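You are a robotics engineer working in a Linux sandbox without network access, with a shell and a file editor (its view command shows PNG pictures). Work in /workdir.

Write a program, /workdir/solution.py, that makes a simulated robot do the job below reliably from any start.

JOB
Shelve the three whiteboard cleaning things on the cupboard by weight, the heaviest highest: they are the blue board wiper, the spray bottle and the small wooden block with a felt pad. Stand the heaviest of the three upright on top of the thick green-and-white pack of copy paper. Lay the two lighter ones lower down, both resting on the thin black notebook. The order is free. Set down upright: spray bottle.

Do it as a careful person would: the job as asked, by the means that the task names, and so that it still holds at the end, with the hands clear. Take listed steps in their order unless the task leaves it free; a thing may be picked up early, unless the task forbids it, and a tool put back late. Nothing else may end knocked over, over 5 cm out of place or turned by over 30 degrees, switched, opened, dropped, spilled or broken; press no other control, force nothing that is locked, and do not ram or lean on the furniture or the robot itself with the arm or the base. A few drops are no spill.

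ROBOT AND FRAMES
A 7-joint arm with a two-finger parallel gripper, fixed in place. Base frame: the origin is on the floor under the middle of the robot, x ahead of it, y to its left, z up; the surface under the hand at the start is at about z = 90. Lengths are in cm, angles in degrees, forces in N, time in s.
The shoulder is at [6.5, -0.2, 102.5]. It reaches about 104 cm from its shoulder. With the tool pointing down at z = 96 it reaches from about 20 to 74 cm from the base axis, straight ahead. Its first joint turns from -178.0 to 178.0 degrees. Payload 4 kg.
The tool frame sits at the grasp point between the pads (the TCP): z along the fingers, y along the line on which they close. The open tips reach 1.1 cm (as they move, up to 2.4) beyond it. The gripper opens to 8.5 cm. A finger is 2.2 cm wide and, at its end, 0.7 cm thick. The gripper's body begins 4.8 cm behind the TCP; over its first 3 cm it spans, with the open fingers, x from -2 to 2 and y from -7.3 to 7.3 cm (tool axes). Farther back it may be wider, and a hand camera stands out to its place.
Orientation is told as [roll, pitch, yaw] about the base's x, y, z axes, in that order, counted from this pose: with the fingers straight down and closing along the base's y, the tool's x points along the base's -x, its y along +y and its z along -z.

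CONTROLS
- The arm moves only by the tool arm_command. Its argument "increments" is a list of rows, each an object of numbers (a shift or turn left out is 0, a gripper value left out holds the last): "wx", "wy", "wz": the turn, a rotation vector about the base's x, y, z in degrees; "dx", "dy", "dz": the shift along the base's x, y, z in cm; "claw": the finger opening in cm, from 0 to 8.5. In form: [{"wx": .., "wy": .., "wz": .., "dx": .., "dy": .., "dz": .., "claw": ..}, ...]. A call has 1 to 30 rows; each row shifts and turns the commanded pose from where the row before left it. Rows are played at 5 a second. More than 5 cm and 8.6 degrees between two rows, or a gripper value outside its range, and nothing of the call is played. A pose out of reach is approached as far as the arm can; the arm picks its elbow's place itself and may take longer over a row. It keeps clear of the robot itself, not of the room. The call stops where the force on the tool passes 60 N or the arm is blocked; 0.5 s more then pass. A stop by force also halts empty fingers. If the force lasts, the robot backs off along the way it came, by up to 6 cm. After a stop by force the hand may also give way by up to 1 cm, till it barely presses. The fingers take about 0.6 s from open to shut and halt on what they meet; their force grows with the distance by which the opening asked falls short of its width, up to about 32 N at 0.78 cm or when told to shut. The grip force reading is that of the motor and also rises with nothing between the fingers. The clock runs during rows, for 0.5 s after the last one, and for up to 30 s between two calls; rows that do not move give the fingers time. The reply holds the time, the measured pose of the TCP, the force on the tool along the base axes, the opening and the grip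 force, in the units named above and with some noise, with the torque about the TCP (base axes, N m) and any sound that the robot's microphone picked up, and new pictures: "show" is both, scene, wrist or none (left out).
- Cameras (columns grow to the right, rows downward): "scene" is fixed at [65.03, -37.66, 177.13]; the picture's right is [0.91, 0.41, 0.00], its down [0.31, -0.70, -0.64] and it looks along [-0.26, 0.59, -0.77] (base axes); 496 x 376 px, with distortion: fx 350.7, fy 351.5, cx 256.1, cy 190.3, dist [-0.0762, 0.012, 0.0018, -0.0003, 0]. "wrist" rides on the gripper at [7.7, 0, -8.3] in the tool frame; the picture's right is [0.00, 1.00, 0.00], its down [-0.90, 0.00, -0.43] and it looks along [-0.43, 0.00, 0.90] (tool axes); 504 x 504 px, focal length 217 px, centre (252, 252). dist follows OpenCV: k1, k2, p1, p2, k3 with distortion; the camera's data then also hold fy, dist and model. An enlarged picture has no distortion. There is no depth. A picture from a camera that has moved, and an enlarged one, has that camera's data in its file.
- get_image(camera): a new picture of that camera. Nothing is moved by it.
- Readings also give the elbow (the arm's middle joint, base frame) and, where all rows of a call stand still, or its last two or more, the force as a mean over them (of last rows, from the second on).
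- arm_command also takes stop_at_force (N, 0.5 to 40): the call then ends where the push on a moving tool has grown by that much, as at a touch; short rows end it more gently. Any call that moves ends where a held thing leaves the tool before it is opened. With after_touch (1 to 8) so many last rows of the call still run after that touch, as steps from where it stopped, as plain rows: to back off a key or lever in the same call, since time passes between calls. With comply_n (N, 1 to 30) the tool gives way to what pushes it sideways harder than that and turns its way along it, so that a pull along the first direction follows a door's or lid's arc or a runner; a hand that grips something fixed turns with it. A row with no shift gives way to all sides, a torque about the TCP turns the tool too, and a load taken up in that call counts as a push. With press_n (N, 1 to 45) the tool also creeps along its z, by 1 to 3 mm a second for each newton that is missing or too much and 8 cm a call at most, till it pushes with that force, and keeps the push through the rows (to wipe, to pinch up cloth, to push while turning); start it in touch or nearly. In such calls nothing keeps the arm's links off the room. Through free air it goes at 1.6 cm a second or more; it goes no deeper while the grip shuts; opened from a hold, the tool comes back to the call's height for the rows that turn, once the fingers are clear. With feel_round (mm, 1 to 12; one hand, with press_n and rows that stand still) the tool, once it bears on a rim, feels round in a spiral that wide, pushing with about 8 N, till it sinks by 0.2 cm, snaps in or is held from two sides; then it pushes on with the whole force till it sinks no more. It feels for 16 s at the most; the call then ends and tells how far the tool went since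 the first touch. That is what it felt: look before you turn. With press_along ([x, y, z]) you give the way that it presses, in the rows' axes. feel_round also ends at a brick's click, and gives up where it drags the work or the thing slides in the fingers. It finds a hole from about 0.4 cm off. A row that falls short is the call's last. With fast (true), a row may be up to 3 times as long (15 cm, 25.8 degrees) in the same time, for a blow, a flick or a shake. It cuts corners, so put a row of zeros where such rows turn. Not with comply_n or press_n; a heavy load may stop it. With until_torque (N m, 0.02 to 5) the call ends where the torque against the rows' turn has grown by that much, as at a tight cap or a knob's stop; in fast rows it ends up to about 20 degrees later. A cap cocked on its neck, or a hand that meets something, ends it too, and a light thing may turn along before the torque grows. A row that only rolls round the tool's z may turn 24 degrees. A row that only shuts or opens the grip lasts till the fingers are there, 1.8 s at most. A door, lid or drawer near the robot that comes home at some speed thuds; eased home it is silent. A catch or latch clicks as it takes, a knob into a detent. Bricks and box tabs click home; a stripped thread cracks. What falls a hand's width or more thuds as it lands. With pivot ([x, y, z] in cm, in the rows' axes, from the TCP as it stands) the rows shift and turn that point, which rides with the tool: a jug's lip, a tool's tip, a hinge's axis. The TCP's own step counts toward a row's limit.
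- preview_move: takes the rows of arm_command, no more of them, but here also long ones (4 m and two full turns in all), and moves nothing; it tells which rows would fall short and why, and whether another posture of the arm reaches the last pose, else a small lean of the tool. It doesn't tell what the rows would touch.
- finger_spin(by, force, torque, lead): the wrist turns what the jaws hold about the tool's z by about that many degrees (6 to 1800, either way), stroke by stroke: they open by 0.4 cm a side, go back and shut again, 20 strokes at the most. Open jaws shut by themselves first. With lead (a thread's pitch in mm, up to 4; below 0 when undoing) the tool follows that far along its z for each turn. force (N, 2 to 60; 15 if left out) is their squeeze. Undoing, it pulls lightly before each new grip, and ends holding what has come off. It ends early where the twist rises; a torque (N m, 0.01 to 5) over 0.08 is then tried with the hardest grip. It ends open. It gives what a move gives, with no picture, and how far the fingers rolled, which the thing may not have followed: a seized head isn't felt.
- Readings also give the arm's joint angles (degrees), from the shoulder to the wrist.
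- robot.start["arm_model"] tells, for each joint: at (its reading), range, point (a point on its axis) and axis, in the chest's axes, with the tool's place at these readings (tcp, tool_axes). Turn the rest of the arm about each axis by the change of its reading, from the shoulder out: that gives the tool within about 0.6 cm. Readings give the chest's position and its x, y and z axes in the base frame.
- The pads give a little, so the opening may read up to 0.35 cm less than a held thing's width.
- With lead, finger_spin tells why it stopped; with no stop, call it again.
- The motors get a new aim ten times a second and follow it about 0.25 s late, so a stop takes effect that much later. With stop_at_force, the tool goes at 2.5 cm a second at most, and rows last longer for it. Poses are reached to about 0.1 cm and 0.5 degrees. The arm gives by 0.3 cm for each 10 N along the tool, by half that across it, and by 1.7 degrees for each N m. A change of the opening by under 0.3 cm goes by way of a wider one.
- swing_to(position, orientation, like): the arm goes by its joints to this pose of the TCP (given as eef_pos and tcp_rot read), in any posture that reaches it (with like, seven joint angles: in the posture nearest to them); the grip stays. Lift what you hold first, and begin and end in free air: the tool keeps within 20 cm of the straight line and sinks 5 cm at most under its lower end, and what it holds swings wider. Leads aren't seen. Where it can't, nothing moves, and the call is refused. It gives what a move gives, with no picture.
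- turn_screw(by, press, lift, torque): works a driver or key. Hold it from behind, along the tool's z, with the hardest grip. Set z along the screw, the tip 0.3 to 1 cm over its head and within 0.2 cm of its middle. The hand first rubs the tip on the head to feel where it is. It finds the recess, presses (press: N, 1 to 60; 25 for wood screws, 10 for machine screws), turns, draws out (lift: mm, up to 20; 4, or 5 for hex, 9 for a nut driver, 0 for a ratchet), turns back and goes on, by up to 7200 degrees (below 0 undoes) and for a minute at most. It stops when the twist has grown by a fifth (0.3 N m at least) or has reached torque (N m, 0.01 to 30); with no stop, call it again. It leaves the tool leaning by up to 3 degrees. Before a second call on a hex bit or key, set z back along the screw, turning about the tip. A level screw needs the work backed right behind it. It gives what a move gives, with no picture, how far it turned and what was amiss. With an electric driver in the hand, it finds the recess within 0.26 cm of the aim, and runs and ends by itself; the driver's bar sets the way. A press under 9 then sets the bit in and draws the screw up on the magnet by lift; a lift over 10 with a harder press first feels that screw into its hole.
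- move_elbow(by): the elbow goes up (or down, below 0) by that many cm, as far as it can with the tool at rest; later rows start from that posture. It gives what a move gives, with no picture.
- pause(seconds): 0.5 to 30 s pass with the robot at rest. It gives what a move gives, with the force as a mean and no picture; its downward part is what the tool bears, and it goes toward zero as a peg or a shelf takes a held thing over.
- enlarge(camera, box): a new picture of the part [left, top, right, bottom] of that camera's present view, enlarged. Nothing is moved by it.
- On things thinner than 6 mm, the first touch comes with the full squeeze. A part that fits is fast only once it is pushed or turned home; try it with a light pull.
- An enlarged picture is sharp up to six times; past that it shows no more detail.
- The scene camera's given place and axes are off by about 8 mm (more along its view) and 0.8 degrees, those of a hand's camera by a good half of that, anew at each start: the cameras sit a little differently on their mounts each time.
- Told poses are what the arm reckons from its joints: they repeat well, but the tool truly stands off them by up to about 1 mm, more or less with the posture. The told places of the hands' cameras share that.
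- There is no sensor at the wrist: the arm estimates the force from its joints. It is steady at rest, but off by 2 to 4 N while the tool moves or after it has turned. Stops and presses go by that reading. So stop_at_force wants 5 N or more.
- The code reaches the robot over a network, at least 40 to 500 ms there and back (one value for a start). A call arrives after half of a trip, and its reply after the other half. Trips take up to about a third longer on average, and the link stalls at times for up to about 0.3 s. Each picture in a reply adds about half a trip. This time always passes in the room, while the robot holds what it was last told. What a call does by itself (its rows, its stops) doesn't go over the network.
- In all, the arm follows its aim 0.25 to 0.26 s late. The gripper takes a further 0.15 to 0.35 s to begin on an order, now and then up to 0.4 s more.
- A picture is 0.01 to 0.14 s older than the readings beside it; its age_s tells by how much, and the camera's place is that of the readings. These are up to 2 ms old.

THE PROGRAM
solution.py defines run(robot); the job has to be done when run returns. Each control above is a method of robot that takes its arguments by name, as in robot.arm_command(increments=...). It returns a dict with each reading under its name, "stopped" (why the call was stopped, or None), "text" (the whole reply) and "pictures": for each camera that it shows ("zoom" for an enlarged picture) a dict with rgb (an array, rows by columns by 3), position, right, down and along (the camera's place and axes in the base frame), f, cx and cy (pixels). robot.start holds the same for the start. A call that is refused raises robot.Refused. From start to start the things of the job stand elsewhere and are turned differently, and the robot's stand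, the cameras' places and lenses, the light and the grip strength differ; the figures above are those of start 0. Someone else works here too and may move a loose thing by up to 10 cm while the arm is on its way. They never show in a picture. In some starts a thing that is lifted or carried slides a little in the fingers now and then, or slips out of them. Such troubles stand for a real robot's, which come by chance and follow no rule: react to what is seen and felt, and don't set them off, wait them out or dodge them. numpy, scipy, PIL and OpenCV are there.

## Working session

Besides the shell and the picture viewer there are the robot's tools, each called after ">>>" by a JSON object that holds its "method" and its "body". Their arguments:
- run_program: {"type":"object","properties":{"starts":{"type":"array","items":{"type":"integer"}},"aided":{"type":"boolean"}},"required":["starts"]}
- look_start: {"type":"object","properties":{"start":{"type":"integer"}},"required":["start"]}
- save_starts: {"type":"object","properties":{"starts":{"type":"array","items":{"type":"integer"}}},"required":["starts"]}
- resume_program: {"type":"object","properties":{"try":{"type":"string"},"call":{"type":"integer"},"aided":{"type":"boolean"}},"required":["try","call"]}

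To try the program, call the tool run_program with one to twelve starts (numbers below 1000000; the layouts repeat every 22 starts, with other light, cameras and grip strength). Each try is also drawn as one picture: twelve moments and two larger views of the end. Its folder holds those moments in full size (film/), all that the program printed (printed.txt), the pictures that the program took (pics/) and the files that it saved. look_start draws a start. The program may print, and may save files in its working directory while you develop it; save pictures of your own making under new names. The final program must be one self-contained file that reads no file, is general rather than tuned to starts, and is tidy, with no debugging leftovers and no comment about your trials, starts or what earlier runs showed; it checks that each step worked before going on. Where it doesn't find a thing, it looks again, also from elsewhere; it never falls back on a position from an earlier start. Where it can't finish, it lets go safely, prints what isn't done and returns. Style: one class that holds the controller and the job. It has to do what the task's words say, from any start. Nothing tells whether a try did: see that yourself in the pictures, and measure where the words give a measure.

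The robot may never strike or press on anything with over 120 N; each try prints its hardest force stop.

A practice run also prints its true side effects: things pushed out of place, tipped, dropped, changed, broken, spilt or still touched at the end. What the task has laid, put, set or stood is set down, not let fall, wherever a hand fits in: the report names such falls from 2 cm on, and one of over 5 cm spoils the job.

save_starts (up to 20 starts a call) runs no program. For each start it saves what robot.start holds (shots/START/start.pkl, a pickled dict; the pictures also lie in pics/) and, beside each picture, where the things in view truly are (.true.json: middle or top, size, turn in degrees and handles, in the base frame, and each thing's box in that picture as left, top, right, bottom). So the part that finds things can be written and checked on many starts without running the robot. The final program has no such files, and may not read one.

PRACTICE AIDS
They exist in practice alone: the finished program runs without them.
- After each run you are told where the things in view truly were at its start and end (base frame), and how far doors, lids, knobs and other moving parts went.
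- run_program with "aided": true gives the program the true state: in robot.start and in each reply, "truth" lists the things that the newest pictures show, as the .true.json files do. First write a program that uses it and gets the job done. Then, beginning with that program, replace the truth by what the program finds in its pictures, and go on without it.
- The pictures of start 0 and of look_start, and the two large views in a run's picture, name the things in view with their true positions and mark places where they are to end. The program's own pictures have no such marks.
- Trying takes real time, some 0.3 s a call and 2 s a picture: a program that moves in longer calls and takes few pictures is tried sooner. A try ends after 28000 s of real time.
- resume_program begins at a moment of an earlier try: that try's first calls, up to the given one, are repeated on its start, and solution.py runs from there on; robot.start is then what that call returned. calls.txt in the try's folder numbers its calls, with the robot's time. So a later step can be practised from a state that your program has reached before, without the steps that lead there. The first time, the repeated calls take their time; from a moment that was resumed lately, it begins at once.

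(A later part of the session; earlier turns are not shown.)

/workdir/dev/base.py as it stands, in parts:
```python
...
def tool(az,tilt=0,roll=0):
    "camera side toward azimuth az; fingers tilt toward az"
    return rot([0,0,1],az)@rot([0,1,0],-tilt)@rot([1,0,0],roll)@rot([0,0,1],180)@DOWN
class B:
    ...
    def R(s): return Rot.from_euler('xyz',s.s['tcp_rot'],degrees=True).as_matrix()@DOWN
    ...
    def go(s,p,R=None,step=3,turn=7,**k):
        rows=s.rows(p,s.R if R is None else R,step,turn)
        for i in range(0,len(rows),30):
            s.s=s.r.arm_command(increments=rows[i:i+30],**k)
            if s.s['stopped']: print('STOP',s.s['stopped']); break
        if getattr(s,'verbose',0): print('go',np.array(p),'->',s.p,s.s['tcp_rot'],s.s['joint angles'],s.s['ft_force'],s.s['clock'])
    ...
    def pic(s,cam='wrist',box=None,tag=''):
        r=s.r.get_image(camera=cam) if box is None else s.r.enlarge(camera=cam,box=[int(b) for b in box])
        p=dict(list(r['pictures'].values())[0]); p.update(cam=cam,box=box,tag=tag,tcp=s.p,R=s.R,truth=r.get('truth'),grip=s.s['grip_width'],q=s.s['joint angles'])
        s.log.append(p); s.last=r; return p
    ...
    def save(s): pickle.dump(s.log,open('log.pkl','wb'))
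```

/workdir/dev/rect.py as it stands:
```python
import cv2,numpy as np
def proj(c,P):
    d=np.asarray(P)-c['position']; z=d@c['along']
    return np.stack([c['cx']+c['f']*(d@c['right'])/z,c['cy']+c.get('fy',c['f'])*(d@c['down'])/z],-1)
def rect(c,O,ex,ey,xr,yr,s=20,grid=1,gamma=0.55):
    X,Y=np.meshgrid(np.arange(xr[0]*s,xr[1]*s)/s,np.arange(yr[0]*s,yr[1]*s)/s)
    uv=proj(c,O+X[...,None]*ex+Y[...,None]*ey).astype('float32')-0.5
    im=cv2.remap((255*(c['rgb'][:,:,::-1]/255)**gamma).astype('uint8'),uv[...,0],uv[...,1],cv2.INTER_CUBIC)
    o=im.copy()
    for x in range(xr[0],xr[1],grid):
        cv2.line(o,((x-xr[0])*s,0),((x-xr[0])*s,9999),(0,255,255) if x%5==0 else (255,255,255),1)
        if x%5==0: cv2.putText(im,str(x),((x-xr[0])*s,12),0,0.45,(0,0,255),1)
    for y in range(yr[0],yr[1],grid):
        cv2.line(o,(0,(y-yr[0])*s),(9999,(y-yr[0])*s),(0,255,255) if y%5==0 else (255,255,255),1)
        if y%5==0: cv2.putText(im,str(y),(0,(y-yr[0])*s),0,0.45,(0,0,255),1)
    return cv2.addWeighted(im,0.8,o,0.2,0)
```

View /workdir/my/a.png

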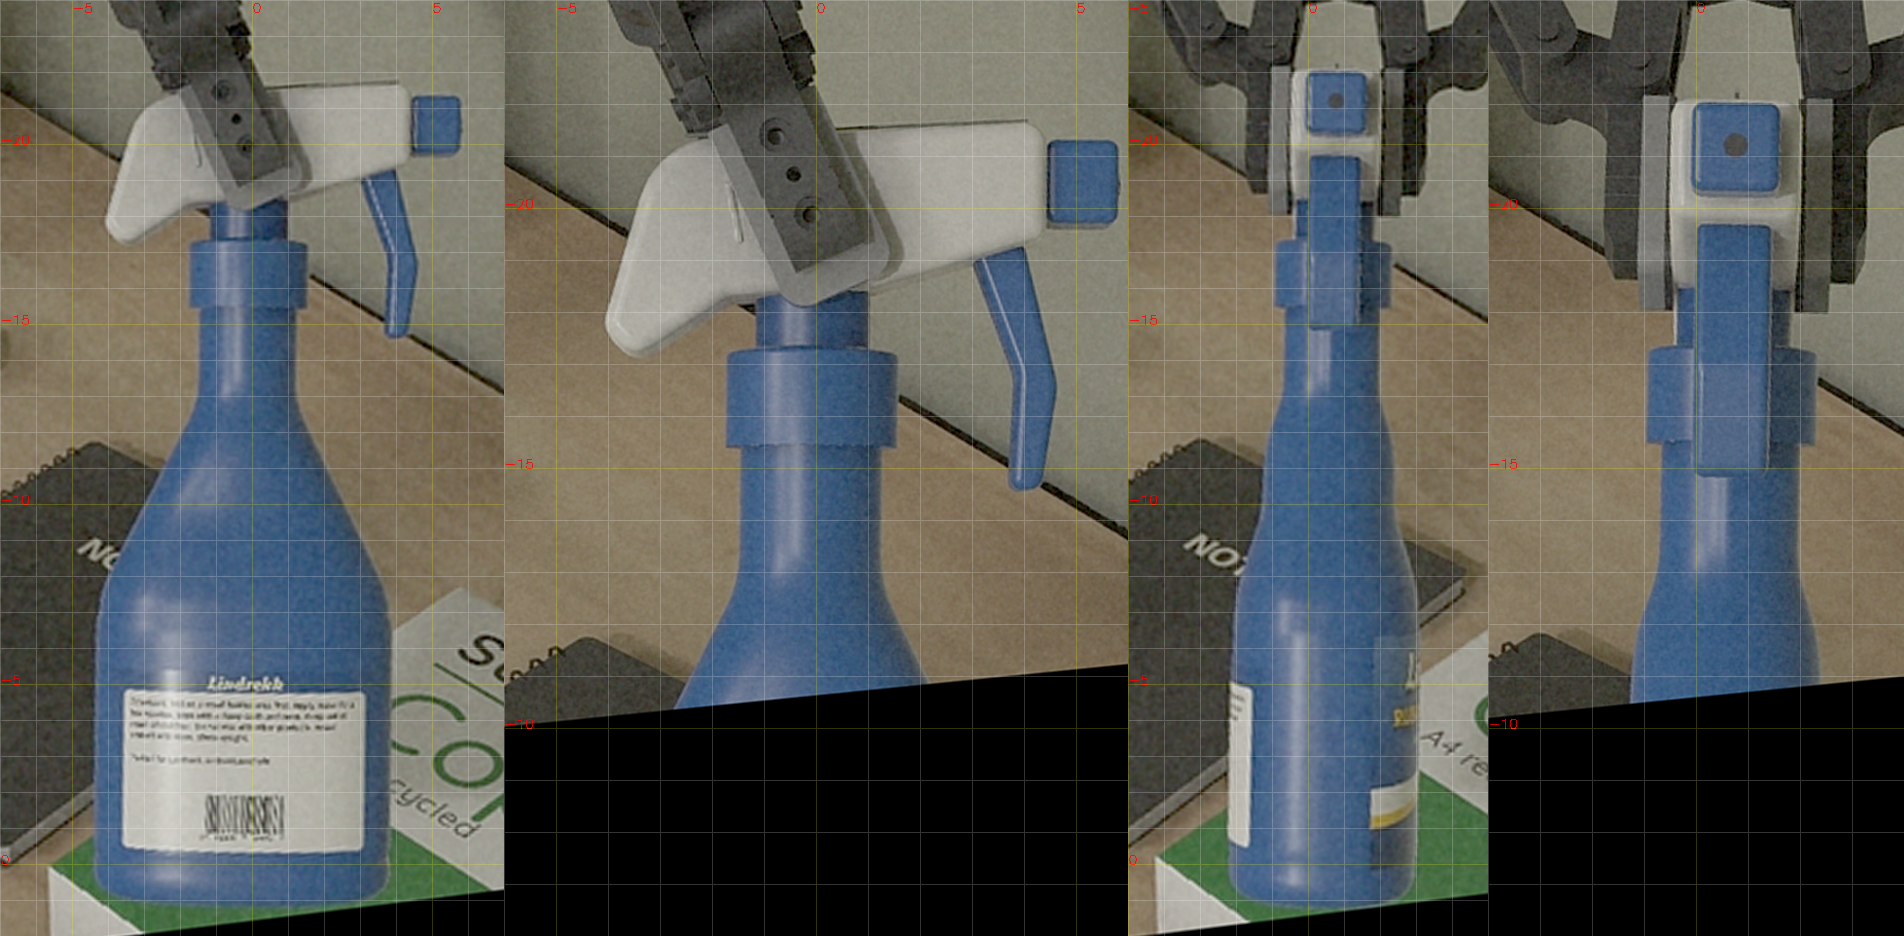

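```bash
cd /workdir; cat dev/base.py > solution.py; cat >> solution.py <<'EOF'
def run(robot):
    b=B(robot)
    p=dict(robot.start['pictures']['wrist']); p.update(tcp=b.p,R=b.R,truth=robot.start['truth'],tag='start',grip=8.5); b.log.append(p)
    T={t['name']:t for t in robot.start['truth']}
    S=np.array([6,0,0.]); az=np.degrees(np.arctan2(b.p[1],b.p[0]-6))
    mid=55 if T['ream of paper']['centre'][1]>-10 else 5
    def at(a,r,z): return S+[r*np.cos(np.radians(a)),r*np.sin(np.radians(a)),z]
    sg=1 if b.s['joint angles'][6]>0 else -1
    b.go(at(az,30,123))
    b.go(at(az,30,123),tool(az+sg*70))
    b.go(at(az,32,132),tool(az,28)); b.pic(tag='first')
    for a in (mid+35,mid,mid-45):
        b.go(at(a,40,130),tool(a,28)); b.pic(tag='survey')
    b.save()
EOF
```

```text
(no output)
```

>>> {"method": "run_program", "body": {"starts": [0,1,2,3,5,6,8,10,11,12,13,18], "aided": true}}

```text
start 0: the program ran to its end; ended at 20 s after 10 calls; force stops 0; side effects: none; picture: runs/007_start0/film.png
truly, at the start (base frame, cm): alcohol spray bottle middle [23.2, 49.9, 101.2], turned -138.0 degrees; ream of paper middle [68.8, 12.4, 92.6], turned -44.0 degrees; felt cleaning block middle [20.7, 33.4, 91.2], turned 139.0 degrees; notebook middle [44.6, 35.3, 90.6], turned 166.0 degrees; board wiper middle [3.5, 54.2, 91.3], turned 158.0 degrees; alcohol spray bottle trigger middle [25.5, 51.9, 108.0], turned to -0.0 degrees (shut 0.0, open 20.0); glue stick middle [26.4, 44.8, 94.8], turned 45.0 degrees; book middle [22.4, 61.4, 101.7], turned -45.0 degrees; book middle [19.8, 64.1, 101.7], turned -45.0 degrees; book middle [17.2, 66.7, 101.7], turned -45.0 degrees
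truly, at the end (base frame, cm): alcohol spray bottle middle [23.2, 49.9, 101.2], turned -138.0 degrees; ream of paper middle [68.8, 12.4, 92.6], turned -44.0 degrees; felt cleaning block middle [20.7, 33.4, 91.2], turned 139.0 degrees; notebook middle [44.6, 35.3, 90.6], turned 166.0 degrees; board wiper middle [3.5, 54.2, 91.3], turned 158.0 degrees
truly, parts that move: alcohol spray bottle trigger turns from 0 (shut) to 20 (open) degrees: -0 at the start, -0 to -0 on the way, -0 at the end

start 1: the program ran to its end; ended at 13 s after 10 calls; force stops 0; side effects: none; picture: runs/007_start1/film.png
truly, at the start (base frame, cm): alcohol spray bottle middle [39.5, 54.9, 101.2], turned -107.0 degrees; ream of paper middle [67.5, 22.7, 92.6], turned -32.0 degrees; felt cleaning block middle [20.1, 56.7, 91.2], turned -158.0 degrees; notebook middle [32.9, 34.3, 90.6], turned -27.0 degrees; board wiper middle [3.6, 51.4, 91.3], turned 161.0 degrees; glue stick middle [22.9, 48.3, 94.8], turned 45.0 degrees; book middle [18.9, 65.0, 101.7], turned -45.0 degrees; book middle [16.3, 67.6, 101.7], turned -45.0 degrees; book middle [13.7, 70.2, 101.7], turned -45.0 degrees; alcohol spray bottle trigger middle [40.4, 57.8, 108.0], turned to -0.0 degrees (shut 0.0, open 20.0)
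truly, at the end (base frame, cm): alcohol spray bottle middle [39.5, 54.9, 101.2], turned -107.0 degrees; ream of paper middle [67.5, 22.7, 92.6], turned -32.0 degrees; felt cleaning block middle [20.1, 56.7, 91.2], turned -158.0 degrees; notebook middle [32.9, 34.3, 90.6], turned -27.0 degrees; board wiper middle [3.6, 51.4, 91.3], turned 161.0 degrees
truly, parts that move: alcohol spray bottle trigger turns from 0 (shut) to 20 (open) degrees: -0 at the start, -0 to -0 on the way, -0 at the end

start 2: the program ran to its end; ended at 18 s after 10 calls; force stops 0; side effects: none; picture: runs/007_start2/film.png
truly, at the start (base frame, cm): alcohol spray bottle middle [37.3, 61.7, 101.2], turned -173.0 degrees; ream of paper middle [57.3, 16.5, 92.6], turned 36.0 degrees; felt cleaning block middle [23.6, 55.8, 91.2], turned -45.0 degrees; notebook middle [41.1, 38.5, 90.6], turned -148.0 degrees; board wiper middle [7.6, 46.7, 91.3], turned -144.0 degrees; glue stick middle [22.9, 48.3, 94.8], turned 45.0 degrees; book middle [18.9, 65.0, 101.7], turned -45.0 degrees; book middle [16.3, 67.6, 101.7], turned -45.0 degrees; book middle [13.7, 70.2, 101.7], turned -45.0 degrees; alcohol spray bottle trigger middle [40.3, 62.1, 108.0], turned to -0.0 degrees (shut 0.0, open 20.0)
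truly, at the end (base frame, cm): alcohol spray bottle middle [37.3, 61.7, 101.2], turned -173.0 degrees; ream of paper middle [57.3, 16.5, 92.6], turned 36.0 degrees; felt cleaning block middle [23.6, 55.8, 91.2], turned -45.0 degrees; notebook middle [41.1, 38.5, 90.6], turned -148.0 degrees; board wiper middle [7.6, 46.7, 91.3], turned -144.0 degrees
truly, parts that move: alcohol spray bottle trigger turns from 0 (shut) to 20 (open) degrees: -0 at the start, -0 to -0 on the way, -0 at the end
STOP stopped in row 3: the arm was blocked (arm near the robot's body); the commanded pose is now the measured one

start 3: the program ran to its end; ended at 19 s after 10 calls; force stops 0; side effects: none; picture: runs/007_start3/film.png
truly, at the start (base frame, cm): alcohol spray bottle middle [38.0, 61.1, 101.2], turned 154.0 degrees; ream of paper middle [68.5, 15.4, 92.6], turned 42.0 degrees; felt cleaning block middle [30.6, 32.7, 91.2], turned -175.0 degrees; notebook middle [54.5, 41.4, 90.6], turned -117.0 degrees; board wiper middle [27.6, 54.3, 91.3], turned -132.0 degrees; glue stick middle [26.4, 44.8, 94.8], turned 45.0 degrees; alcohol spray bottle trigger middle [40.8, 59.7, 108.0], turned to -0.0 degrees (shut 0.0, open 20.0); book middle [22.4, 61.4, 101.7], turned -45.0 degrees; book middle [19.8, 64.1, 101.7], turned -45.0 degrees
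truly, at the end (base frame, cm): alcohol spray bottle middle [38.0, 61.1, 101.2], turned 154.0 degrees; ream of paper middle [68.5, 15.4, 92.6], turned 42.0 degrees; felt cleaning block middle [30.6, 32.7, 91.2], turned -175.0 degrees; notebook middle [54.5, 41.4, 90.6], turned -117.0 degrees; board wiper middle [27.6, 54.3, 91.3], turned -132.0 degrees
truly, parts that move: alcohol spray bottle trigger turns from 0 (shut) to 20 (open) degrees: -0 at the start, -0 to -0 on the way, -0 at the end

start 5: the program ran to its end; ended at 18 s after 10 calls; force stops 0; side effects: none; picture: runs/007_start5/film.png
truly, at the start (base frame, cm): alcohol spray bottle middle [22.7, 51.3, 101.2], turned -142.0 degrees; ream of paper middle [66.1, 7.6, 92.6], turned -145.0 degrees; felt cleaning block middle [15.8, 30.5, 91.2], turned -69.0 degrees; notebook middle [44.8, 32.2, 90.6], turned 55.0 degrees; board wiper middle [7.0, 47.3, 91.3], turned 98.0 degrees; glue stick middle [22.8, 41.2, 94.8], turned 45.0 degrees
truly, at the end (base frame, cm): alcohol spray bottle middle [22.7, 51.3, 101.2], turned -142.0 degrees; ream of paper middle [66.1, 7.6, 92.6], turned -145.0 degrees; felt cleaning block middle [15.8, 30.5, 91.2], turned -69.0 degrees; notebook middle [44.8, 32.2, 90.6], turned 55.0 degrees; board wiper middle [7.0, 47.3, 91.3], turned 98.0 degrees
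truly, parts that move: alcohol spray bottle trigger turns from 0 (shut) to 20 (open) degrees: -0 at the start, -0 to -0 on the way, -0 at the end

start 6: the program ran to its end; ended at 14 s after 10 calls; force stops 0; side effects: none; picture: runs/007_start6/film.png
truly, at the start (base frame, cm): alcohol spray bottle middle [55.5, 21.7, 101.2], turned 0.0 degrees; ream of paper middle [42.6, -36.6, 92.6], turned -13.0 degrees; felt cleaning block middle [39.7, 23.3, 91.2], turned 35.0 degrees; notebook middle [40.7, -5.7, 90.6], turned 36.0 degrees; board wiper middle [36.8, 36.1, 91.3], turned 28.0 degrees; alcohol spray bottle trigger middle [52.4, 21.7, 108.0], turned to -0.0 degrees (shut 0.0, open 20.0); book middle [54.3, 27.6, 101.7], turned -90.0 degrees; book middle [54.3, 31.3, 101.7], turned -90.0 degrees; book middle [54.3, 35.0, 101.7], turned -90.0 degrees; glue stick middle [45.3, 13.0, 94.8], turned 0.0 degrees
truly, at the end (base frame, cm): alcohol spray bottle middle [55.5, 21.7, 101.2], turned 0.0 degrees; ream of paper middle [42.6, -36.6, 92.6], turned -13.0 degrees; felt cleaning block middle [39.7, 23.3, 91.2], turned 35.0 degrees; notebook middle [40.7, -5.7, 90.6], turned 36.0 degrees; board wiper middle [36.8, 36.1, 91.3], turned 28.0 degrees
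truly, parts that move: alcohol spray bottle trigger turns from 0 (shut) to 20 (open) degrees: -0 at the start, -0 to -0 on the way, -0 at the end

start 8: the program ran to its end; ended at 18 s after 10 calls; force stops 0; side effects: none; picture: runs/007_start8/film.png
truly, at the start (base frame, cm): alcohol spray bottle middle [36.0, 50.8, 101.2], turned -158.0 degrees; ream of paper middle [63.9, 9.4, 92.6], turned 126.0 degrees; felt cleaning block middle [27.5, 33.3, 91.2], turned -139.0 degrees; notebook middle [47.7, 40.5, 90.6], turned -34.0 degrees; board wiper middle [14.6, 50.4, 91.3], turned 149.0 degrees; glue stick middle [29.9, 41.2, 94.8], turned 45.0 degrees; book middle [26.0, 57.9, 101.7], turned -45.0 degrees; alcohol spray bottle trigger middle [38.8, 52.0, 108.0], turned to -0.0 degrees (shut 0.0, open 20.0); book middle [23.3, 60.5, 101.7], turned -45.0 degrees; book middle [20.7, 63.1, 101.7], turned -45.0 degrees
truly, at the end (base frame, cm): alcohol spray bottle middle [36.0, 50.8, 101.2], turned -158.0 degrees; ream of paper middle [63.9, 9.4, 92.6], turned 126.0 degrees; felt cleaning block middle [27.5, 33.3, 91.2], turned -139.0 degrees; notebook middle [47.7, 40.5, 90.6], turned -34.0 degrees; board wiper middle [14.6, 50.4, 91.3], turned 149.0 degrees
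truly, parts that move: alcohol spray bottle trigger turns from 0 (shut) to 20 (open) degrees: -0 at the start, -0 to -0 on the way, -0 at the end

start 10: the program ran to its end; ended at 16 s after 10 calls; force stops 0; side effects: none; picture: runs/007_start10/film.png
truly, at the start (base frame, cm): alcohol spray bottle middle [53.6, 57.4, 101.2], turned 7.0 degrees; ream of paper middle [74.7, 16.1, 92.6], turned -124.0 degrees; felt cleaning block middle [23.3, 36.6, 91.2], turned 129.0 degrees; notebook middle [51.1, 29.0, 90.6], turned 135.0 degrees; board wiper middle [29.5, 52.1, 91.3], turned 45.0 degrees; glue stick middle [33.5, 44.8, 94.8], turned 45.0 degrees; book middle [29.5, 61.4, 101.7], turned -45.0 degrees; book middle [26.9, 64.1, 101.7], turned -45.0 degrees; book middle [24.3, 66.7, 101.7], turned -45.0 degrees
truly, at the end (base frame, cm): alcohol spray bottle middle [53.6, 57.4, 101.2], turned 7.0 degrees; ream of paper middle [74.7, 16.1, 92.6], turned -124.0 degrees; felt cleaning block middle [23.3, 36.6, 91.2], turned 129.0 degrees; notebook middle [51.1, 29.0, 90.6], turned 135.0 degrees; board wiper middle [29.5, 52.1, 91.3], turned 45.0 degrees
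truly, parts that move: alcohol spray bottle trigger turns from 0 (shut) to 20 (open) degrees: -0 at the start, -0 to -0 on the way, -0 at the end

start 11: the program ran to its end; ended at 11 s after 10 calls; force stops 0; side effects: none; picture: runs/007_start11/film.png
truly, at the start (base frame, cm): alcohol spray bottle middle [24.0, 53.6, 101.2], turned -135.0 degrees; ream of paper middle [62.1, 20.9, 92.6], turned 109.0 degrees; felt cleaning block middle [22.2, 35.9, 91.2], turned 73.0 degrees; notebook middle [42.4, 44.4, 90.6], turned 140.0 degrees; board wiper middle [5.9, 45.4, 91.3], turned 86.0 degrees; glue stick middle [19.3, 44.8, 94.8], turned 45.0 degrees; book middle [15.3, 61.4, 101.7], turned -45.0 degrees; alcohol spray bottle trigger middle [26.2, 55.7, 108.0], turned to -0.0 degrees (shut 0.0, open 20.0); book middle [12.7, 64.1, 101.7], turned -45.0 degrees; book middle [10.1, 66.7, 101.7], turned -45.0 degrees
truly, at the end (base frame, cm): alcohol spray bottle middle [24.0, 53.6, 101.2], turned -135.0 degrees; ream of paper middle [62.1, 20.9, 92.6], turned 109.0 degrees; felt cleaning block middle [22.2, 35.9, 91.2], turned 73.0 degrees; notebook middle [42.4, 44.4, 90.6], turned 140.0 degrees; board wiper middle [5.9, 45.4, 91.3], turned 86.0 degrees; glue stick middle [19.3, 44.8, 94.8], turned 45.0 degrees; alcohol spray bottle trigger middle [26.2, 55.7, 108.0], turned to -0.0 degrees (shut 0.0, open 20.0); book middle [15.3, 61.4, 101.7], turned -45.0 degrees; book middle [12.7, 64.1, 101.7], turned -45.0 degrees; book middle [10.1, 66.7, 101.7], turned -45.0 degrees
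truly, parts that move: alcohol spray bottle trigger turns from 0 (shut) to 20 (open) degrees: -0 at the start, -0 to -0 on the way, -0 at the end

start 12: the program ran to its end; ended at 20 s after 10 calls; force stops 0; side effects: none; picture: runs/007_start12/film.png
truly, at the start (base frame, cm): alcohol spray bottle middle [54.7, 37.2, 101.2], turned -112.0 degrees; ream of paper middle [66.3, 5.3, 92.6], turned 62.0 degrees; felt cleaning block middle [20.9, 38.5, 91.2], turned 72.0 degrees; notebook middle [42.9, 19.6, 90.6], turned -35.0 degrees; board wiper middle [32.4, 52.9, 91.3], turned -123.0 degrees; alcohol spray bottle trigger middle [55.9, 40.0, 108.0], turned to -0.0 degrees (shut 0.0, open 20.0); glue stick middle [29.9, 41.2, 94.8], turned 45.0 degrees; book middle [26.0, 57.9, 101.7], turned -45.0 degrees; book middle [23.3, 60.5, 101.7], turned -45.0 degrees; book middle [20.7, 63.1, 101.7], turned -45.0 degrees
truly, at the end (base frame, cm): alcohol spray bottle middle [54.7, 37.2, 101.2], turned -112.0 degrees; ream of paper middle [66.3, 5.3, 92.6], turned 62.0 degrees; felt cleaning block middle [20.9, 38.5, 91.2], turned 72.0 degrees; notebook middle [42.9, 19.6, 90.6], turned -35.0 degrees; board wiper middle [32.4, 52.9, 91.3], turned -123.0 degrees; alcohol spray bottle trigger middle [55.9, 40.0, 108.0], turned to -0.0 degrees (shut 0.0, open 20.0)
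truly, parts that move: alcohol spray bottle trigger turns from 0 (shut) to 20 (open) degrees: -0 at the start, -0 to -0 on the way, -0 at the end

start 13: the program ran to its end; ended at 15 s after 10 calls; force stops 0; side effects: none; picture: runs/007_start13/film.png
truly, at the start (base frame, cm): alcohol spray bottle middle [67.3, 14.5, 101.2], turned -5.0 degrees; ream of paper middle [41.6, -36.5, 92.6], turned 159.0 degrees; felt cleaning block middle [35.3, 20.9, 91.2], turned -15.0 degrees; notebook middle [60.8, -7.4, 90.6], turned 97.0 degrees; board wiper middle [33.2, 35.3, 91.3], turned 45.0 degrees; book middle [54.3, 27.6, 101.7], turned -90.0 degrees; book middle [54.3, 31.3, 101.7], turned -90.0 degrees; book middle [54.3, 35.0, 101.7], turned -90.0 degrees; glue stick middle [45.3, 13.0, 94.8], turned 0.0 degrees; alcohol spray bottle trigger middle [64.2, 14.7, 108.0], turned to -0.0 degrees (shut 0.0, open 20.0)
truly, at the end (base frame, cm): alcohol spray bottle middle [67.3, 14.5, 101.2], turned -5.0 degrees; ream of paper middle [41.6, -36.5, 92.6], turned 159.0 degrees; felt cleaning block middle [35.3, 20.9, 91.2], turned -15.0 degrees; notebook middle [60.8, -7.4, 90.6], turned 97.0 degrees; board wiper middle [33.2, 35.3, 91.3], turned 45.0 degrees
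truly, parts that move: alcohol spray bottle trigger turns from 0 (shut) to 20 (open) degrees: -0 at the start, -0 to -0 on the way, -0 at the end

start 18: the program ran to its end; ended at 19 s after 10 calls; force stops 0; side effects: none; picture: runs/007_start18/film.png
truly, at the start (base frame, cm): alcohol spray bottle middle [53.4, 41.9, 101.2], turned -168.0 degrees; ream of paper middle [62.2, 6.7, 92.6], turned -39.0 degrees; felt cleaning block middle [31.2, 43.2, 91.2], turned -161.0 degrees; notebook middle [41.2, 25.7, 90.6], turned -35.0 degrees; board wiper middle [16.9, 41.1, 91.3], turned 150.0 degrees; glue stick middle [26.4, 37.7, 94.8], turned 45.0 degrees; book middle [22.4, 54.4, 101.7], turned -45.0 degrees; book middle [19.8, 57.0, 101.7], turned -45.0 degrees; alcohol spray bottle trigger middle [56.4, 42.6, 108.0], turned to -0.0 degrees (shut 0.0, open 20.0); book middle [17.2, 59.6, 101.7], turned -45.0 degrees
truly, at the end (base frame, cm): alcohol spray bottle middle [53.4, 41.9, 101.2], turned -168.0 degrees; ream of paper middle [62.2, 6.7, 92.6], turned -39.0 degrees; felt cleaning block middle [31.2, 43.2, 91.2], turned -161.0 degrees; notebook middle [41.2, 25.7, 90.6], turned -35.0 degrees; board wiper middle [16.9, 41.1, 91.3], turned 150.0 degrees; alcohol spray bottle trigger middle [56.4, 42.6, 108.0], turned to -0.0 degrees (shut 0.0, open 20.0)
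truly, parts that move: alcohol spray bottle trigger turns from 0 (shut) to 20 (open) degrees: -0 at the start, -0 to -0 on the way, -0 at the end
```

```bash
cd /workdir
cat runs/007_start2/calls.txt; python3 -c "
import sys; sys.path.insert(0,'/workdir/dev')
from rect import *
import pickle
np.set_printoptions(precision=2,suppress=True,linewidth=200)
ims=[]
for s in [2,5]:
    L=pickle.load(open(f'runs/007_start{s}/log.pkl','rb'))
    for p in L: print(s,p['tcp'],p.get('q'),p['R'].T@(p['position']-p['tcp']),p['age_s'])
for s in [0,6,10]:
    L=pickle.load(open(f'runs/007_start{s}/log.pkl','rb'))
    ims.append(np.hstack([p['rgb'][:400,:,::-1] for p in L[1:]]))
cv2.imwrite('/workdir/my/a.png',np.vstack(ims))
"
```

```text
1 3.3 s arm_command
2 5.2 s arm_command
3 6.3 s arm_command
4 6.6 s get_image
5 8.2 s arm_command
6 8.6 s get_image
7 13.2 s arm_command
8 13.5 s get_image
9 17.1 s arm_command
10 17.4 s get_image
2 [  5.71  37.15 121.62] None [ 7.66 -0.07 -8.43] 0.091
2 [  5.74  30.33 122.94] [24.7, 5.7, -73.3, 70.9, 5.7, 107.4, 70.5] [ 7.64 -0.03 -8.41] 0.109
2 [  5.84  31.34 123.68] [20.3, 5.8, -76.0, 69.7, 4.2, 106.0, 63.7] [ 7.66 -0.05 -8.42] 0.113
2 [ 28.88  32.8  129.97] [-47.8, 8.3, -115.0, 68.8, 12.6, 86.9, -8.2] [ 7.7   0.06 -8.42] 0.1
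2 [ 45.33   6.99 129.91] [-68.6, 19.4, -114.8, 69.0, 32.6, 92.7, -24.4] [ 7.78  0.05 -8.4 ] 0.114
5 [ 36.26   9.74 120.09] None [ 7.74  0.05 -8.45] 0.094
5 [ 36.44   9.76 132.08] [65.7, -17.3, 25.3, 73.8, 17.4, 94.6, -16.1] [ 7.72 -0.03 -8.45] 0.115
5 [  9.24  36.83 130.13] [151.1, -14.5, 42.0, 73.7, 21.4, 91.0, -20.2] [ 7.79 -0.04 -8.42] 0.117
5 [ 28.91  32.68 129.99] [142.9, -17.9, 56.5, 71.7, 27.9, 91.4, -21.7] [ 7.76 -0.08 -8.43] 0.114
5 [ 45.42   6.95 130.01] [116.1, -27.4, 53.2, 71.8, 44.6, 100.0, -34.8] [ 7.71 -0.08 -8.45] 0.111
```

View /workdir/my/a.png

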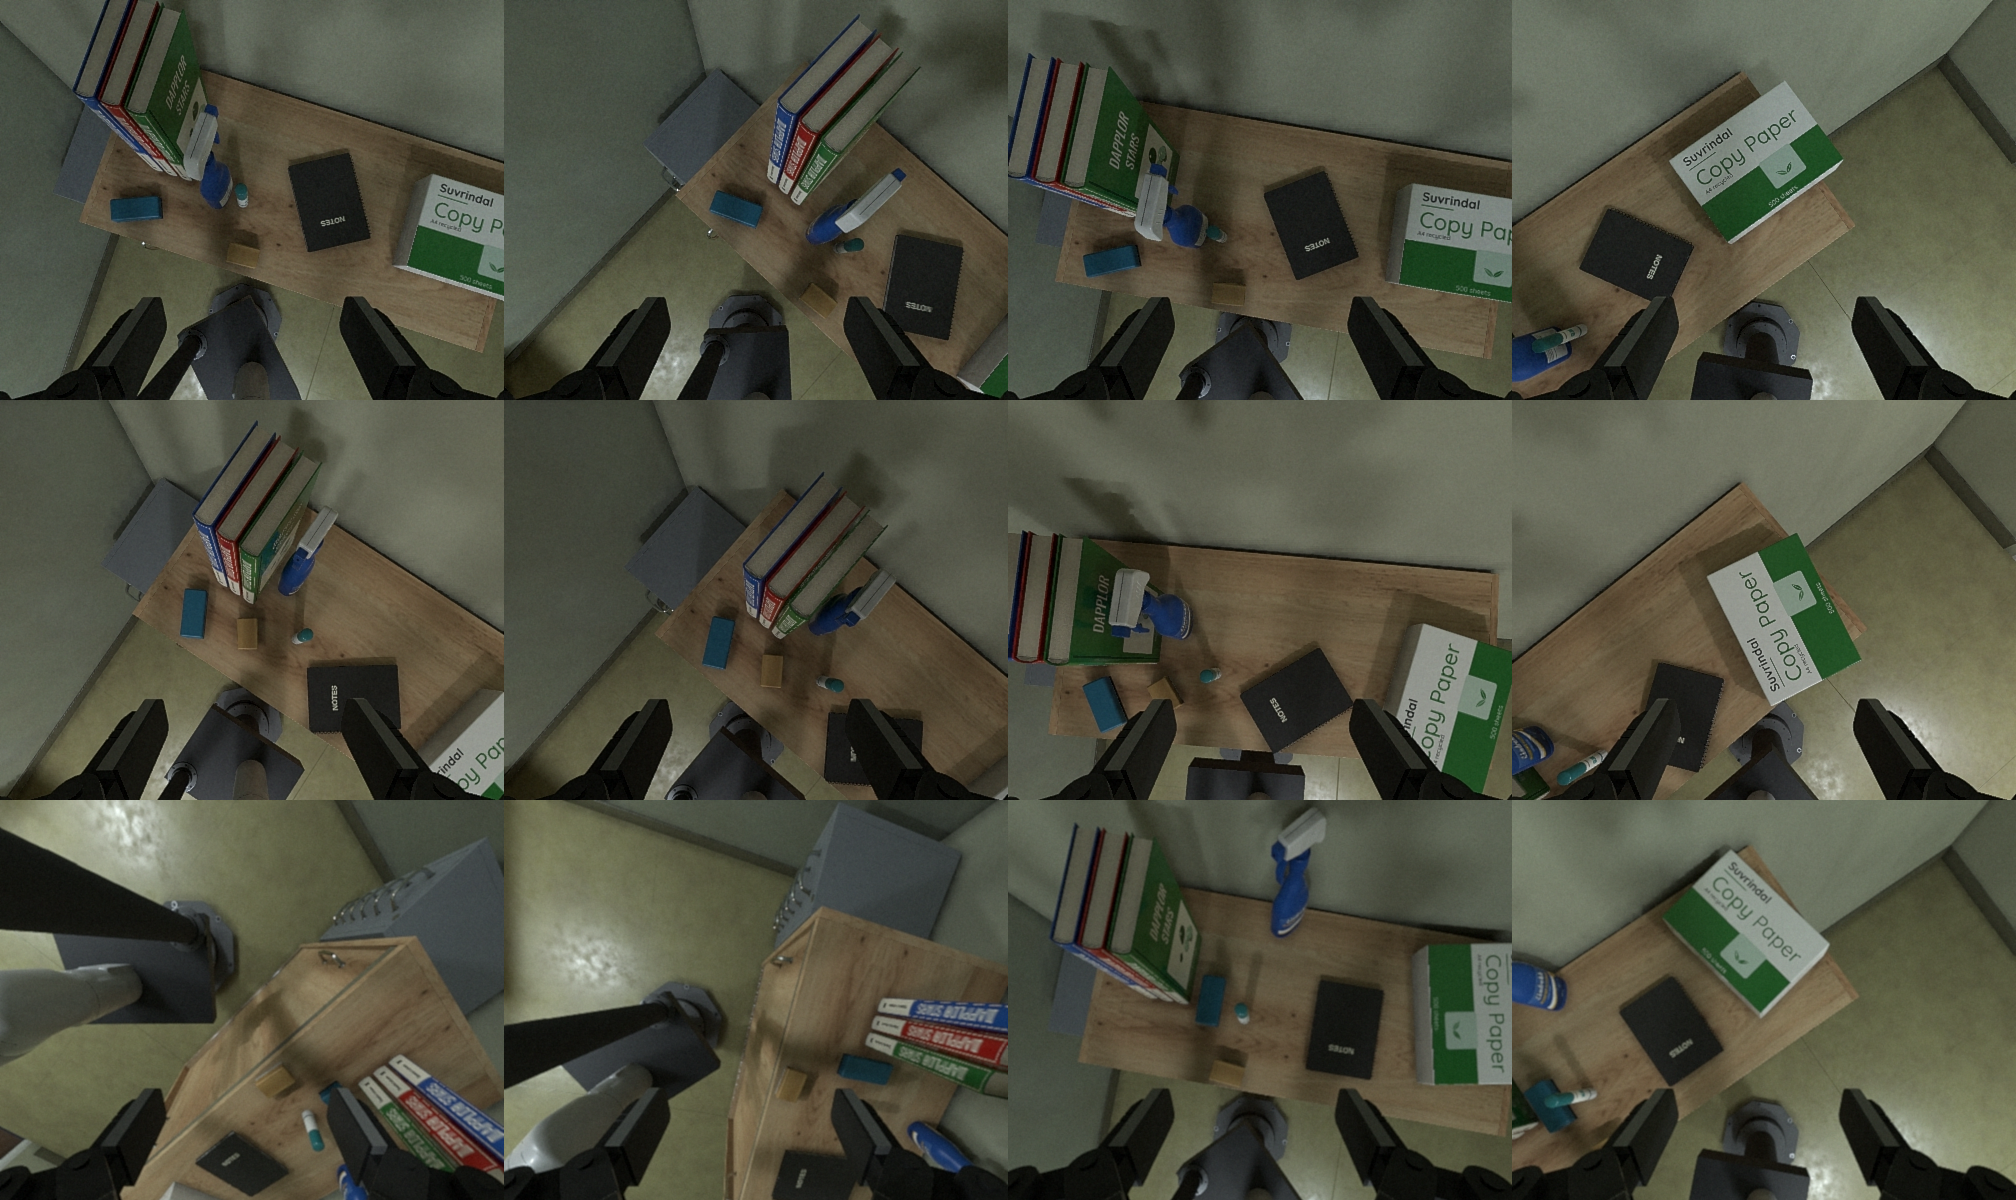

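```bash
cd /workdir; python3 -c "
import pickle,cv2,numpy as np
np.set_printoptions(precision=1,suppress=True,linewidth=200)
def ray(s,u,v):
    c=pickle.load(open(f'shots/{s}/start.pkl','rb'))['pictures']['scene']
    K=np.array([[c['f'],0,c['cx']],[0,c['fy'],c['cy']],[0,0,1]])
    x,y=cv2.undistortPoints(np.array([[[u,v]]],float),K,c['dist'])[0,0]
    d=c['along']+x*c['right']+y*c['down']; return c['position'],d/np.linalg.norm(d)
def tri(rs):
    A=sum(np.eye(3)-np.outer(d,d) for p,d in rs); b=sum((np.eye(3)-np.outer(d,d))@p for p,d in rs); X=np.linalg.solve(A,b)
    return X,[round(np.linalg.norm(np.cross(X-p,d)),1) for p,d in rs]
print(tri([ray(1,955-496,62),ray(16,455,400-376),ray(19,1965-1488,378-376),ray(21,838-496,908-752)]))
print(tri([ray(1,848-496,300),ray(16,368,735-376),ray(19,1858-1488,662-376),ray(21,812-496,1075-752),ray(10,1143-992,915-752)]))
for s in [1,10,11,8,0]:
    L=pickle.load(open(f'runs/007_start{s}/log.pkl','rb'))
    for p in L[1:]: print(s,p['tcp'],p.get('q'))
"; cat > dev/calib.py <<'EOF'
import numpy as np,cv2,pickle,sys,time
from scipy.optimize import least_squares
from scipy.spatial.transform import Rotation
from itertools import combinations
np.set_printoptions(precision=2,suppress=True,linewidth=200)
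def axes(p): return np.c_[p['right'],p['down'],p['along']]
def calibrate(pics):
    sift=cv2.SIFT_create(1500,contrastThreshold=0.015)
    feats=[]
    for p in pics:
        g=cv2.cvtColor(p['rgb'],cv2.COLOR_RGB2GRAY)
        g=np.clip(g*(110/g[:280].mean()),0,255).astype('uint8')
        k,d=sift.detectAndCompute(g,None)
        uv=np.array([a.pt for a in k])+0.25
        feats.append((np.c_[(uv-[p['cx'],p['cy']])/p['f'],np.ones(len(uv))],d))
    I,J,A,B=[],[],[],[]
    for i,j in combinations(range(len(pics)),2):
        for m,n in cv2.BFMatcher().knnMatch(feats[i][1],feats[j][1],k=2):
            if m.distance<0.75*n.distance:
                I.append(i);J.append(j);A.append(feats[i][0][m.queryIdx]);B.append(feats[j][0][m.trainIdx])
    A=np.array(A);B=np.array(B)
    P=np.array([p['position'] for p in pics]);R=np.array([axes(p) for p in pics])
    def geo(x):
        Rx=R@Rotation.from_rotvec(x[3:],degrees=True).as_matrix(); Px=P+R@x[:3]
        a=np.einsum('nij,nj->ni',Rx[I],A);b=np.einsum('nij,nj->ni',Rx[J],B)
        n=np.cross(a,b); nn=np.linalg.norm(n,axis=1)+1e-9; d=Px[J]-Px[I]
        ta=(np.cross(d,b)*n).sum(1)/nn**2; tb=(np.cross(d,a)*n).sum(1)/nn**2
        gap=(d*n).sum(1)/nn/np.hypot(ta,tb)*217
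        sa=(90-Px[I][:,2])/a[:,2]; sb=(90-Px[J][:,2])/b[:,2]
        pl=(Px[I]+sa[:,None]*a-Px[J]-sb[:,None]*b)[:,:2]/np.hypot(sa,sb)[:,None]*217
        return gap,Px[I]+ta[:,None]*a,pl
    x=np.zeros(6); gap,X,pl=geo(x)
    ok=(abs(gap)<10)&(X[:,2]>85)&(X[:,2]<116)
    x=least_squares(lambda x:np.r_[geo(x)[0][ok],x/0.4*0.3],x,loss='soft_l1',f_scale=0.5).x
    gap,X,pl=geo(x); ok&=abs(gap)<1
    x=least_squares(lambda x:np.r_[geo(x)[0][ok],x/0.4*0.2],x,loss='cauchy',f_scale=0.3).x
    gap,X,pl=geo(x); flat=ok&(abs(X[:,2]-90)<0.7)
    print(len(A),ok.sum(),flat.sum(),x,np.median(abs(gap[ok])).round(2),np.median(X[flat,2]).round(2),np.median(X[ok&(abs(X[:,2]-95.2)<1),2]).round(2))
    return x
if __name__=='__main__':
  for s in [0,1,2,3,5,6,8,10,11,12,13,18]:
    L=pickle.load(open(f'runs/007_start{s}/log.pkl','rb'))
    print(s,end=' '); calibrate(L); print('  ',end=' '); calibrate(L[1:])
EOF
python3 dev/calib.py
```

```text
(array([ -2. ,  19.3, 154.5]), [np.float64(0.8), np.float64(1.9), np.float64(1.3), np.float64(0.3)])
(array([-5.1, 16.1, 71.5]), [np.float64(1.9), np.float64(0.7), np.float64(1.1), np.float64(1.7), np.float64(0.8)])
1 [  6.2  31.  127.4] [-15.6, 13.3, -120.7, 70.6, 10.4, 101.6, 25.2]
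1 [  6.2  32.  127.6] [-16.5, 12.7, -120.7, 70.4, 10.2, 99.9, 22.5]
1 [ 28.9  32.7 130.1] [-39.0, 11.2, -112.3, 68.6, 17.7, 88.0, -12.6]
1 [ 45.5   6.9 129.8] [-64.6, 21.8, -115.9, 68.9, 36.7, 94.6, -27.2]
10 [  5.2  31.4 122. ] [30.6, 7.1, -70.1, 71.7, 6.9, 105.7, 80.8]
10 [  5.5  34.4 124.9] [12.3, 6.6, -82.6, 68.9, 1.9, 100.2, 54.6]
10 [ 29.   32.7 130. ] [-45.7, 8.8, -113.8, 68.6, 13.4, 87.2, -9.1]
10 [ 45.4   7.  130. ] [-67.6, 20.0, -114.9, 68.6, 33.2, 93.2, -24.6]
11 [  1.5  32.6 121.9] [34.5, 10.6, -76.8, 71.1, 9.6, 104.0, 65.1]
11 [  1.5  32.6 121.9] [34.6, 10.7, -76.8, 71.1, 9.6, 104.0, 65.1]
11 [  1.5  32.6 121.9] [34.6, 10.7, -76.8, 71.1, 9.6, 104.0, 65.1]
11 [  1.5  32.6 121.9] [34.6, 10.7, -76.8, 71.1, 9.6, 104.0, 65.1]
8 [ 14.4  30.9 132. ] [-48.5, 16.6, -145.7, 72.0, 19.3, 94.5, -15.6]
8 [  6.  40. 130.] [6.2, 15.5, -111.6, 68.3, 25.8, 90.5, -18.7]
8 [ 28.9  32.7 130. ] [-18.8, 22.8, -117.2, 69.0, 38.3, 95.4, -28.5]
8 [ 45.4   7.  129.9] [-54.0, 28.8, -122.0, 68.7, 48.8, 102.2, -36.4]
0 [ 20.6  28.5 132. ] [55.7, -13.2, -3.8, 72.8, -2.6, 92.4, 2.6]
0 [  7.1  39.1 130.1] [174.0, -18.2, 52.9, 72.7, 29.0, 91.9, -23.6]
0 [ 29.   32.8 130.1] [144.3, -17.8, 58.0, 70.8, 27.7, 92.0, -21.7]
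0 [ 45.3   6.9 130. ] [116.9, -27.3, 53.7, 71.4, 44.7, 100.8, -34.6]
0 863 219 62 [-0.04  0.16  1.16  0.01 -0.03 -0.07] 0.16 90.28 95.45
   591 187 5 [-0.01  0.17  0.2   0.03  0.    0.01] 0.13 90.35 96.05
1 867 309 23 [ 0.55 -0.6   2.59  0.16 -0.36 -0.17] 0.21 90.03 95.48
   558 214 20 [ 0.05  0.63  0.23  0.15 -0.4  -0.83] 0.23 90.42 95.81
2 1469 500 114 [-0.35  0.52 -0.47  0.19 -0.06 -0.16] 0.14 90.14 95.53
   784 270 53 [-0.02  0.21  0.75  0.17 -0.11  0.2 ] 0.14 89.99 95.21
3 1213 394 67 [ 0.26  0.08  0.37 -0.    0.5   0.1 ] 0.16 90.43 95.74
   794 298 15 [ 0.31 -0.05 -0.05 -0.08  0.49  0.16] 0.15 90.41 96.08
5 754 347 43 [ 0.16 -0.83  3.38 -0.55  0.77  0.32] 0.23 90.23 nan
   512 244 0 [ 0.64 -0.07 30.04 -0.42  0.8   0.65] 0.14 nan nan
6 773 235 16 [-0.44  0.02  0.43 -0.44  0.82 -0.29] 0.17 90.33 95.12
   508 177 8 [-0.19  0.14  0.08 -0.44  0.77 -0.05] 0.15 90.23 94.74
8 816 322 182 [-0.35  0.29 -0.43  0.15 -0.54  0.19] 0.14 89.94 95.11
   565 241 114 [-0.02  0.26 -0.25  0.17 -0.52  0.64] 0.12 89.74 94.93
10 1287 398 124 [ 0.2   0.24  0.34 -0.26  0.27 -0.16] 0.14 90.38 95.39
   658 222 44 [ 0.14  0.36  0.18 -0.22  0.27 -0.24] 0.14 90.56 95.66
11 5661 627 106 [ 0.19  0.33  0.02 -0.19 -0.05  0.01] 0.07 90.05 95.26
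   4457 169 4 [ 0.   -0.    0.   -0.01  0.01 -0.02] 0.03 89.88 95.45
12 1115 639 427 [ 0.3  -0.16  0.3   0.31  0.14  0.51] 0.11 89.71 94.81
   768 441 290 [ 0.22 -0.26  0.12  0.3   0.1   0.38] 0.11 89.78 94.89
13 988 303 194 [ 0.41  0.03  1.72 -0.06 -0.47 -0.11] 0.14 89.67 94.69
   706 230 8 [ 0.15 -0.02 -0.03 -0.04 -0.46 -0.41] 0.12 90.49 95.0
18 1255 509 154 [ 0.07  0.31 -0.06 -0.01 -0.35 -0.22] 0.12 90.51 95.72
   890 372 107 [-0.06  0.2  -0.08  0.   -0.34 -0.34] 0.1 90.42 95.65
numpy/_core/fromnumeric.py:3860: RuntimeWarning: Mean of empty slice.
  return _methods._mean(a, axis=axis, dtype=dtype,
numpy/_core/_methods.py:144: RuntimeWarning: invalid value encountered in scalar divide
  ret = ret.dtype.type(ret / rcount)
/workdir/dev/calib.py:28: RuntimeWarning: invalid value encountered in divide
  gap=(d*n).sum(1)/nn/np.hypot(ta,tb)*217
```

```bash
cd /workdir
cat > dev/colstat.py <<'EOF'
import sys; sys.path.insert(0,'/workdir/dev')
from rect import *
import pickle,json
np.set_printoptions(precision=2,suppress=True,linewidth=220)
def feat(rgb):
    f=np.log(cv2.GaussianBlur(rgb.astype('float32'),(0,0),0.8)+4)
    return np.dstack([f[...,0]-f[...,1],f[...,2]-f[...,1],f.max(2)])
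def patch(p,F,t,lo,hi,z):
    a=np.radians(t['yaw']); R=np.array([[np.cos(a),-np.sin(a),0],[np.sin(a),np.cos(a),0],[0,0,1]])
    g=np.array([[x,y,z] for x in np.linspace(lo[0],hi[0],7) for y in np.linspace(lo[1],hi[1],7)])
    uv=proj(p,g@R.T+t['centre']).astype(int)
    if uv.min()<5 or uv[:,0].max()>498 or uv[:,1].max()>290: return np.full(3,np.nan)
    return np.median(F[uv[:,1],uv[:,0]],0)
data=[]
for s in range(40):
    d=pickle.load(open(f'shots/{s}/start.pkl','rb')); p=d['pictures']['wrist']; p['truth']=json.load(open(f'shots/{s}/pics/000_wrist.true.json'))['things']; data.append((s,p))
for s in [0,1,2,3,5,6,8,10,12,13,18]:
    L=pickle.load(open(f'runs/007_start{s}/log.pkl','rb')); data+= [(s,L[3]),(s,L[4])]
rows=[]
for s,p in data:
    F=feat(p['rgb']); w=np.median(F[(F[...,0]>0.12)&(F[...,0]<0.5)&(F[...,1]<-0.15)],0)
    T={t['name']:t for t in p['truth']}
    r=[w]
    for n,lo,hi,z in [('felt cleaning block',(-2,-1),(2,1),1.2),('board wiper',(-4,-1),(4,1),1.3),('notebook',(-5,-7),(5,7),.6),('ream of paper',(-12,3),(12,9),2.6),('ream of paper',(-12,-9),(12,-3),2.6),('glue stick',(-.1,-.1),(.1,.1),4),('alcohol spray bottle',(-1,-1),(2,1),-3)]:
        r.append(patch(p,F,T[n],lo,hi,z)-w if n in T else np.full(3,np.nan))
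    rows.append(r)
rows=np.array(rows)
for i,n in enumerate(['wood','block','wiper','note','white','green','cap','bottle']):
    print(n,(~np.isnan(rows[:,i,0])).sum(),*[np.nanpercentile(rows[:,i,k],[0,10,50,90,100]) for k in range(3)])
ims=[]
for s,p in [data[i] for i in (5,18,40,42,48,50,54,60)]:
    F=feat(p['rgb']); w=np.median(F[(F[...,0]>0.12)&(F[...,0]<0.5)&(F[...,1]<-0.15)],0); G=(F-w)[:380]
    ims.append(np.clip(128+np.dstack([G[...,1]*400,-(G[...,0]+G[...,1])*150,G[...,0]*600]),0,255).astype('uint8'))
cv2.imwrite('my/a.png',np.vstack([np.hstack(ims[:4]),np.hstack(ims[4:])]))
EOF
python3 dev/colstat.py
```

```text
wood 62 [0.14 0.15 0.16 0.18 0.23] [-0.39 -0.37 -0.31 -0.27 -0.21] [4.36 4.42 4.55 4.66 4.75]
block 35 [0.01 0.02 0.04 0.06 0.07] [-0.31 -0.24 -0.21 -0.17 -0.16] [-0.54 -0.33 -0.12  0.01  0.04]
wiper 36 [-1.01 -0.98 -0.93 -0.89 -0.79] [0.41 0.44 0.49 0.51 0.53] [-0.79 -0.6  -0.3  -0.15 -0.09]
note 21 [-0.23 -0.21 -0.19 -0.17 -0.16] [0.15 0.16 0.21 0.22 0.24] [-1.27 -1.24 -1.1  -1.04 -1.02]
white 13 [-0.22 -0.21 -0.2  -0.18 -0.17] [0.22 0.22 0.24 0.26 0.26] [0.23 0.28 0.39 0.49 0.52]
green 12 [-0.94 -0.92 -0.89 -0.86 -0.84] [-0.46 -0.41 -0.4  -0.39 -0.38] [-0.33 -0.28 -0.25 -0.2  -0.15]
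cap 27 [-1.09 -0.98 -0.94 -0.85 -0.63] [0.15 0.23 0.28 0.31 0.32] [-0.68 -0.64 -0.45 -0.24 -0.21]
bottle 18 [-0.82 -0.78 -0.74 -0.69 -0.65] [0.76 0.84 0.87 0.91 0.91] [-0.51 -0.44 -0.11  0.06  0.08]
```

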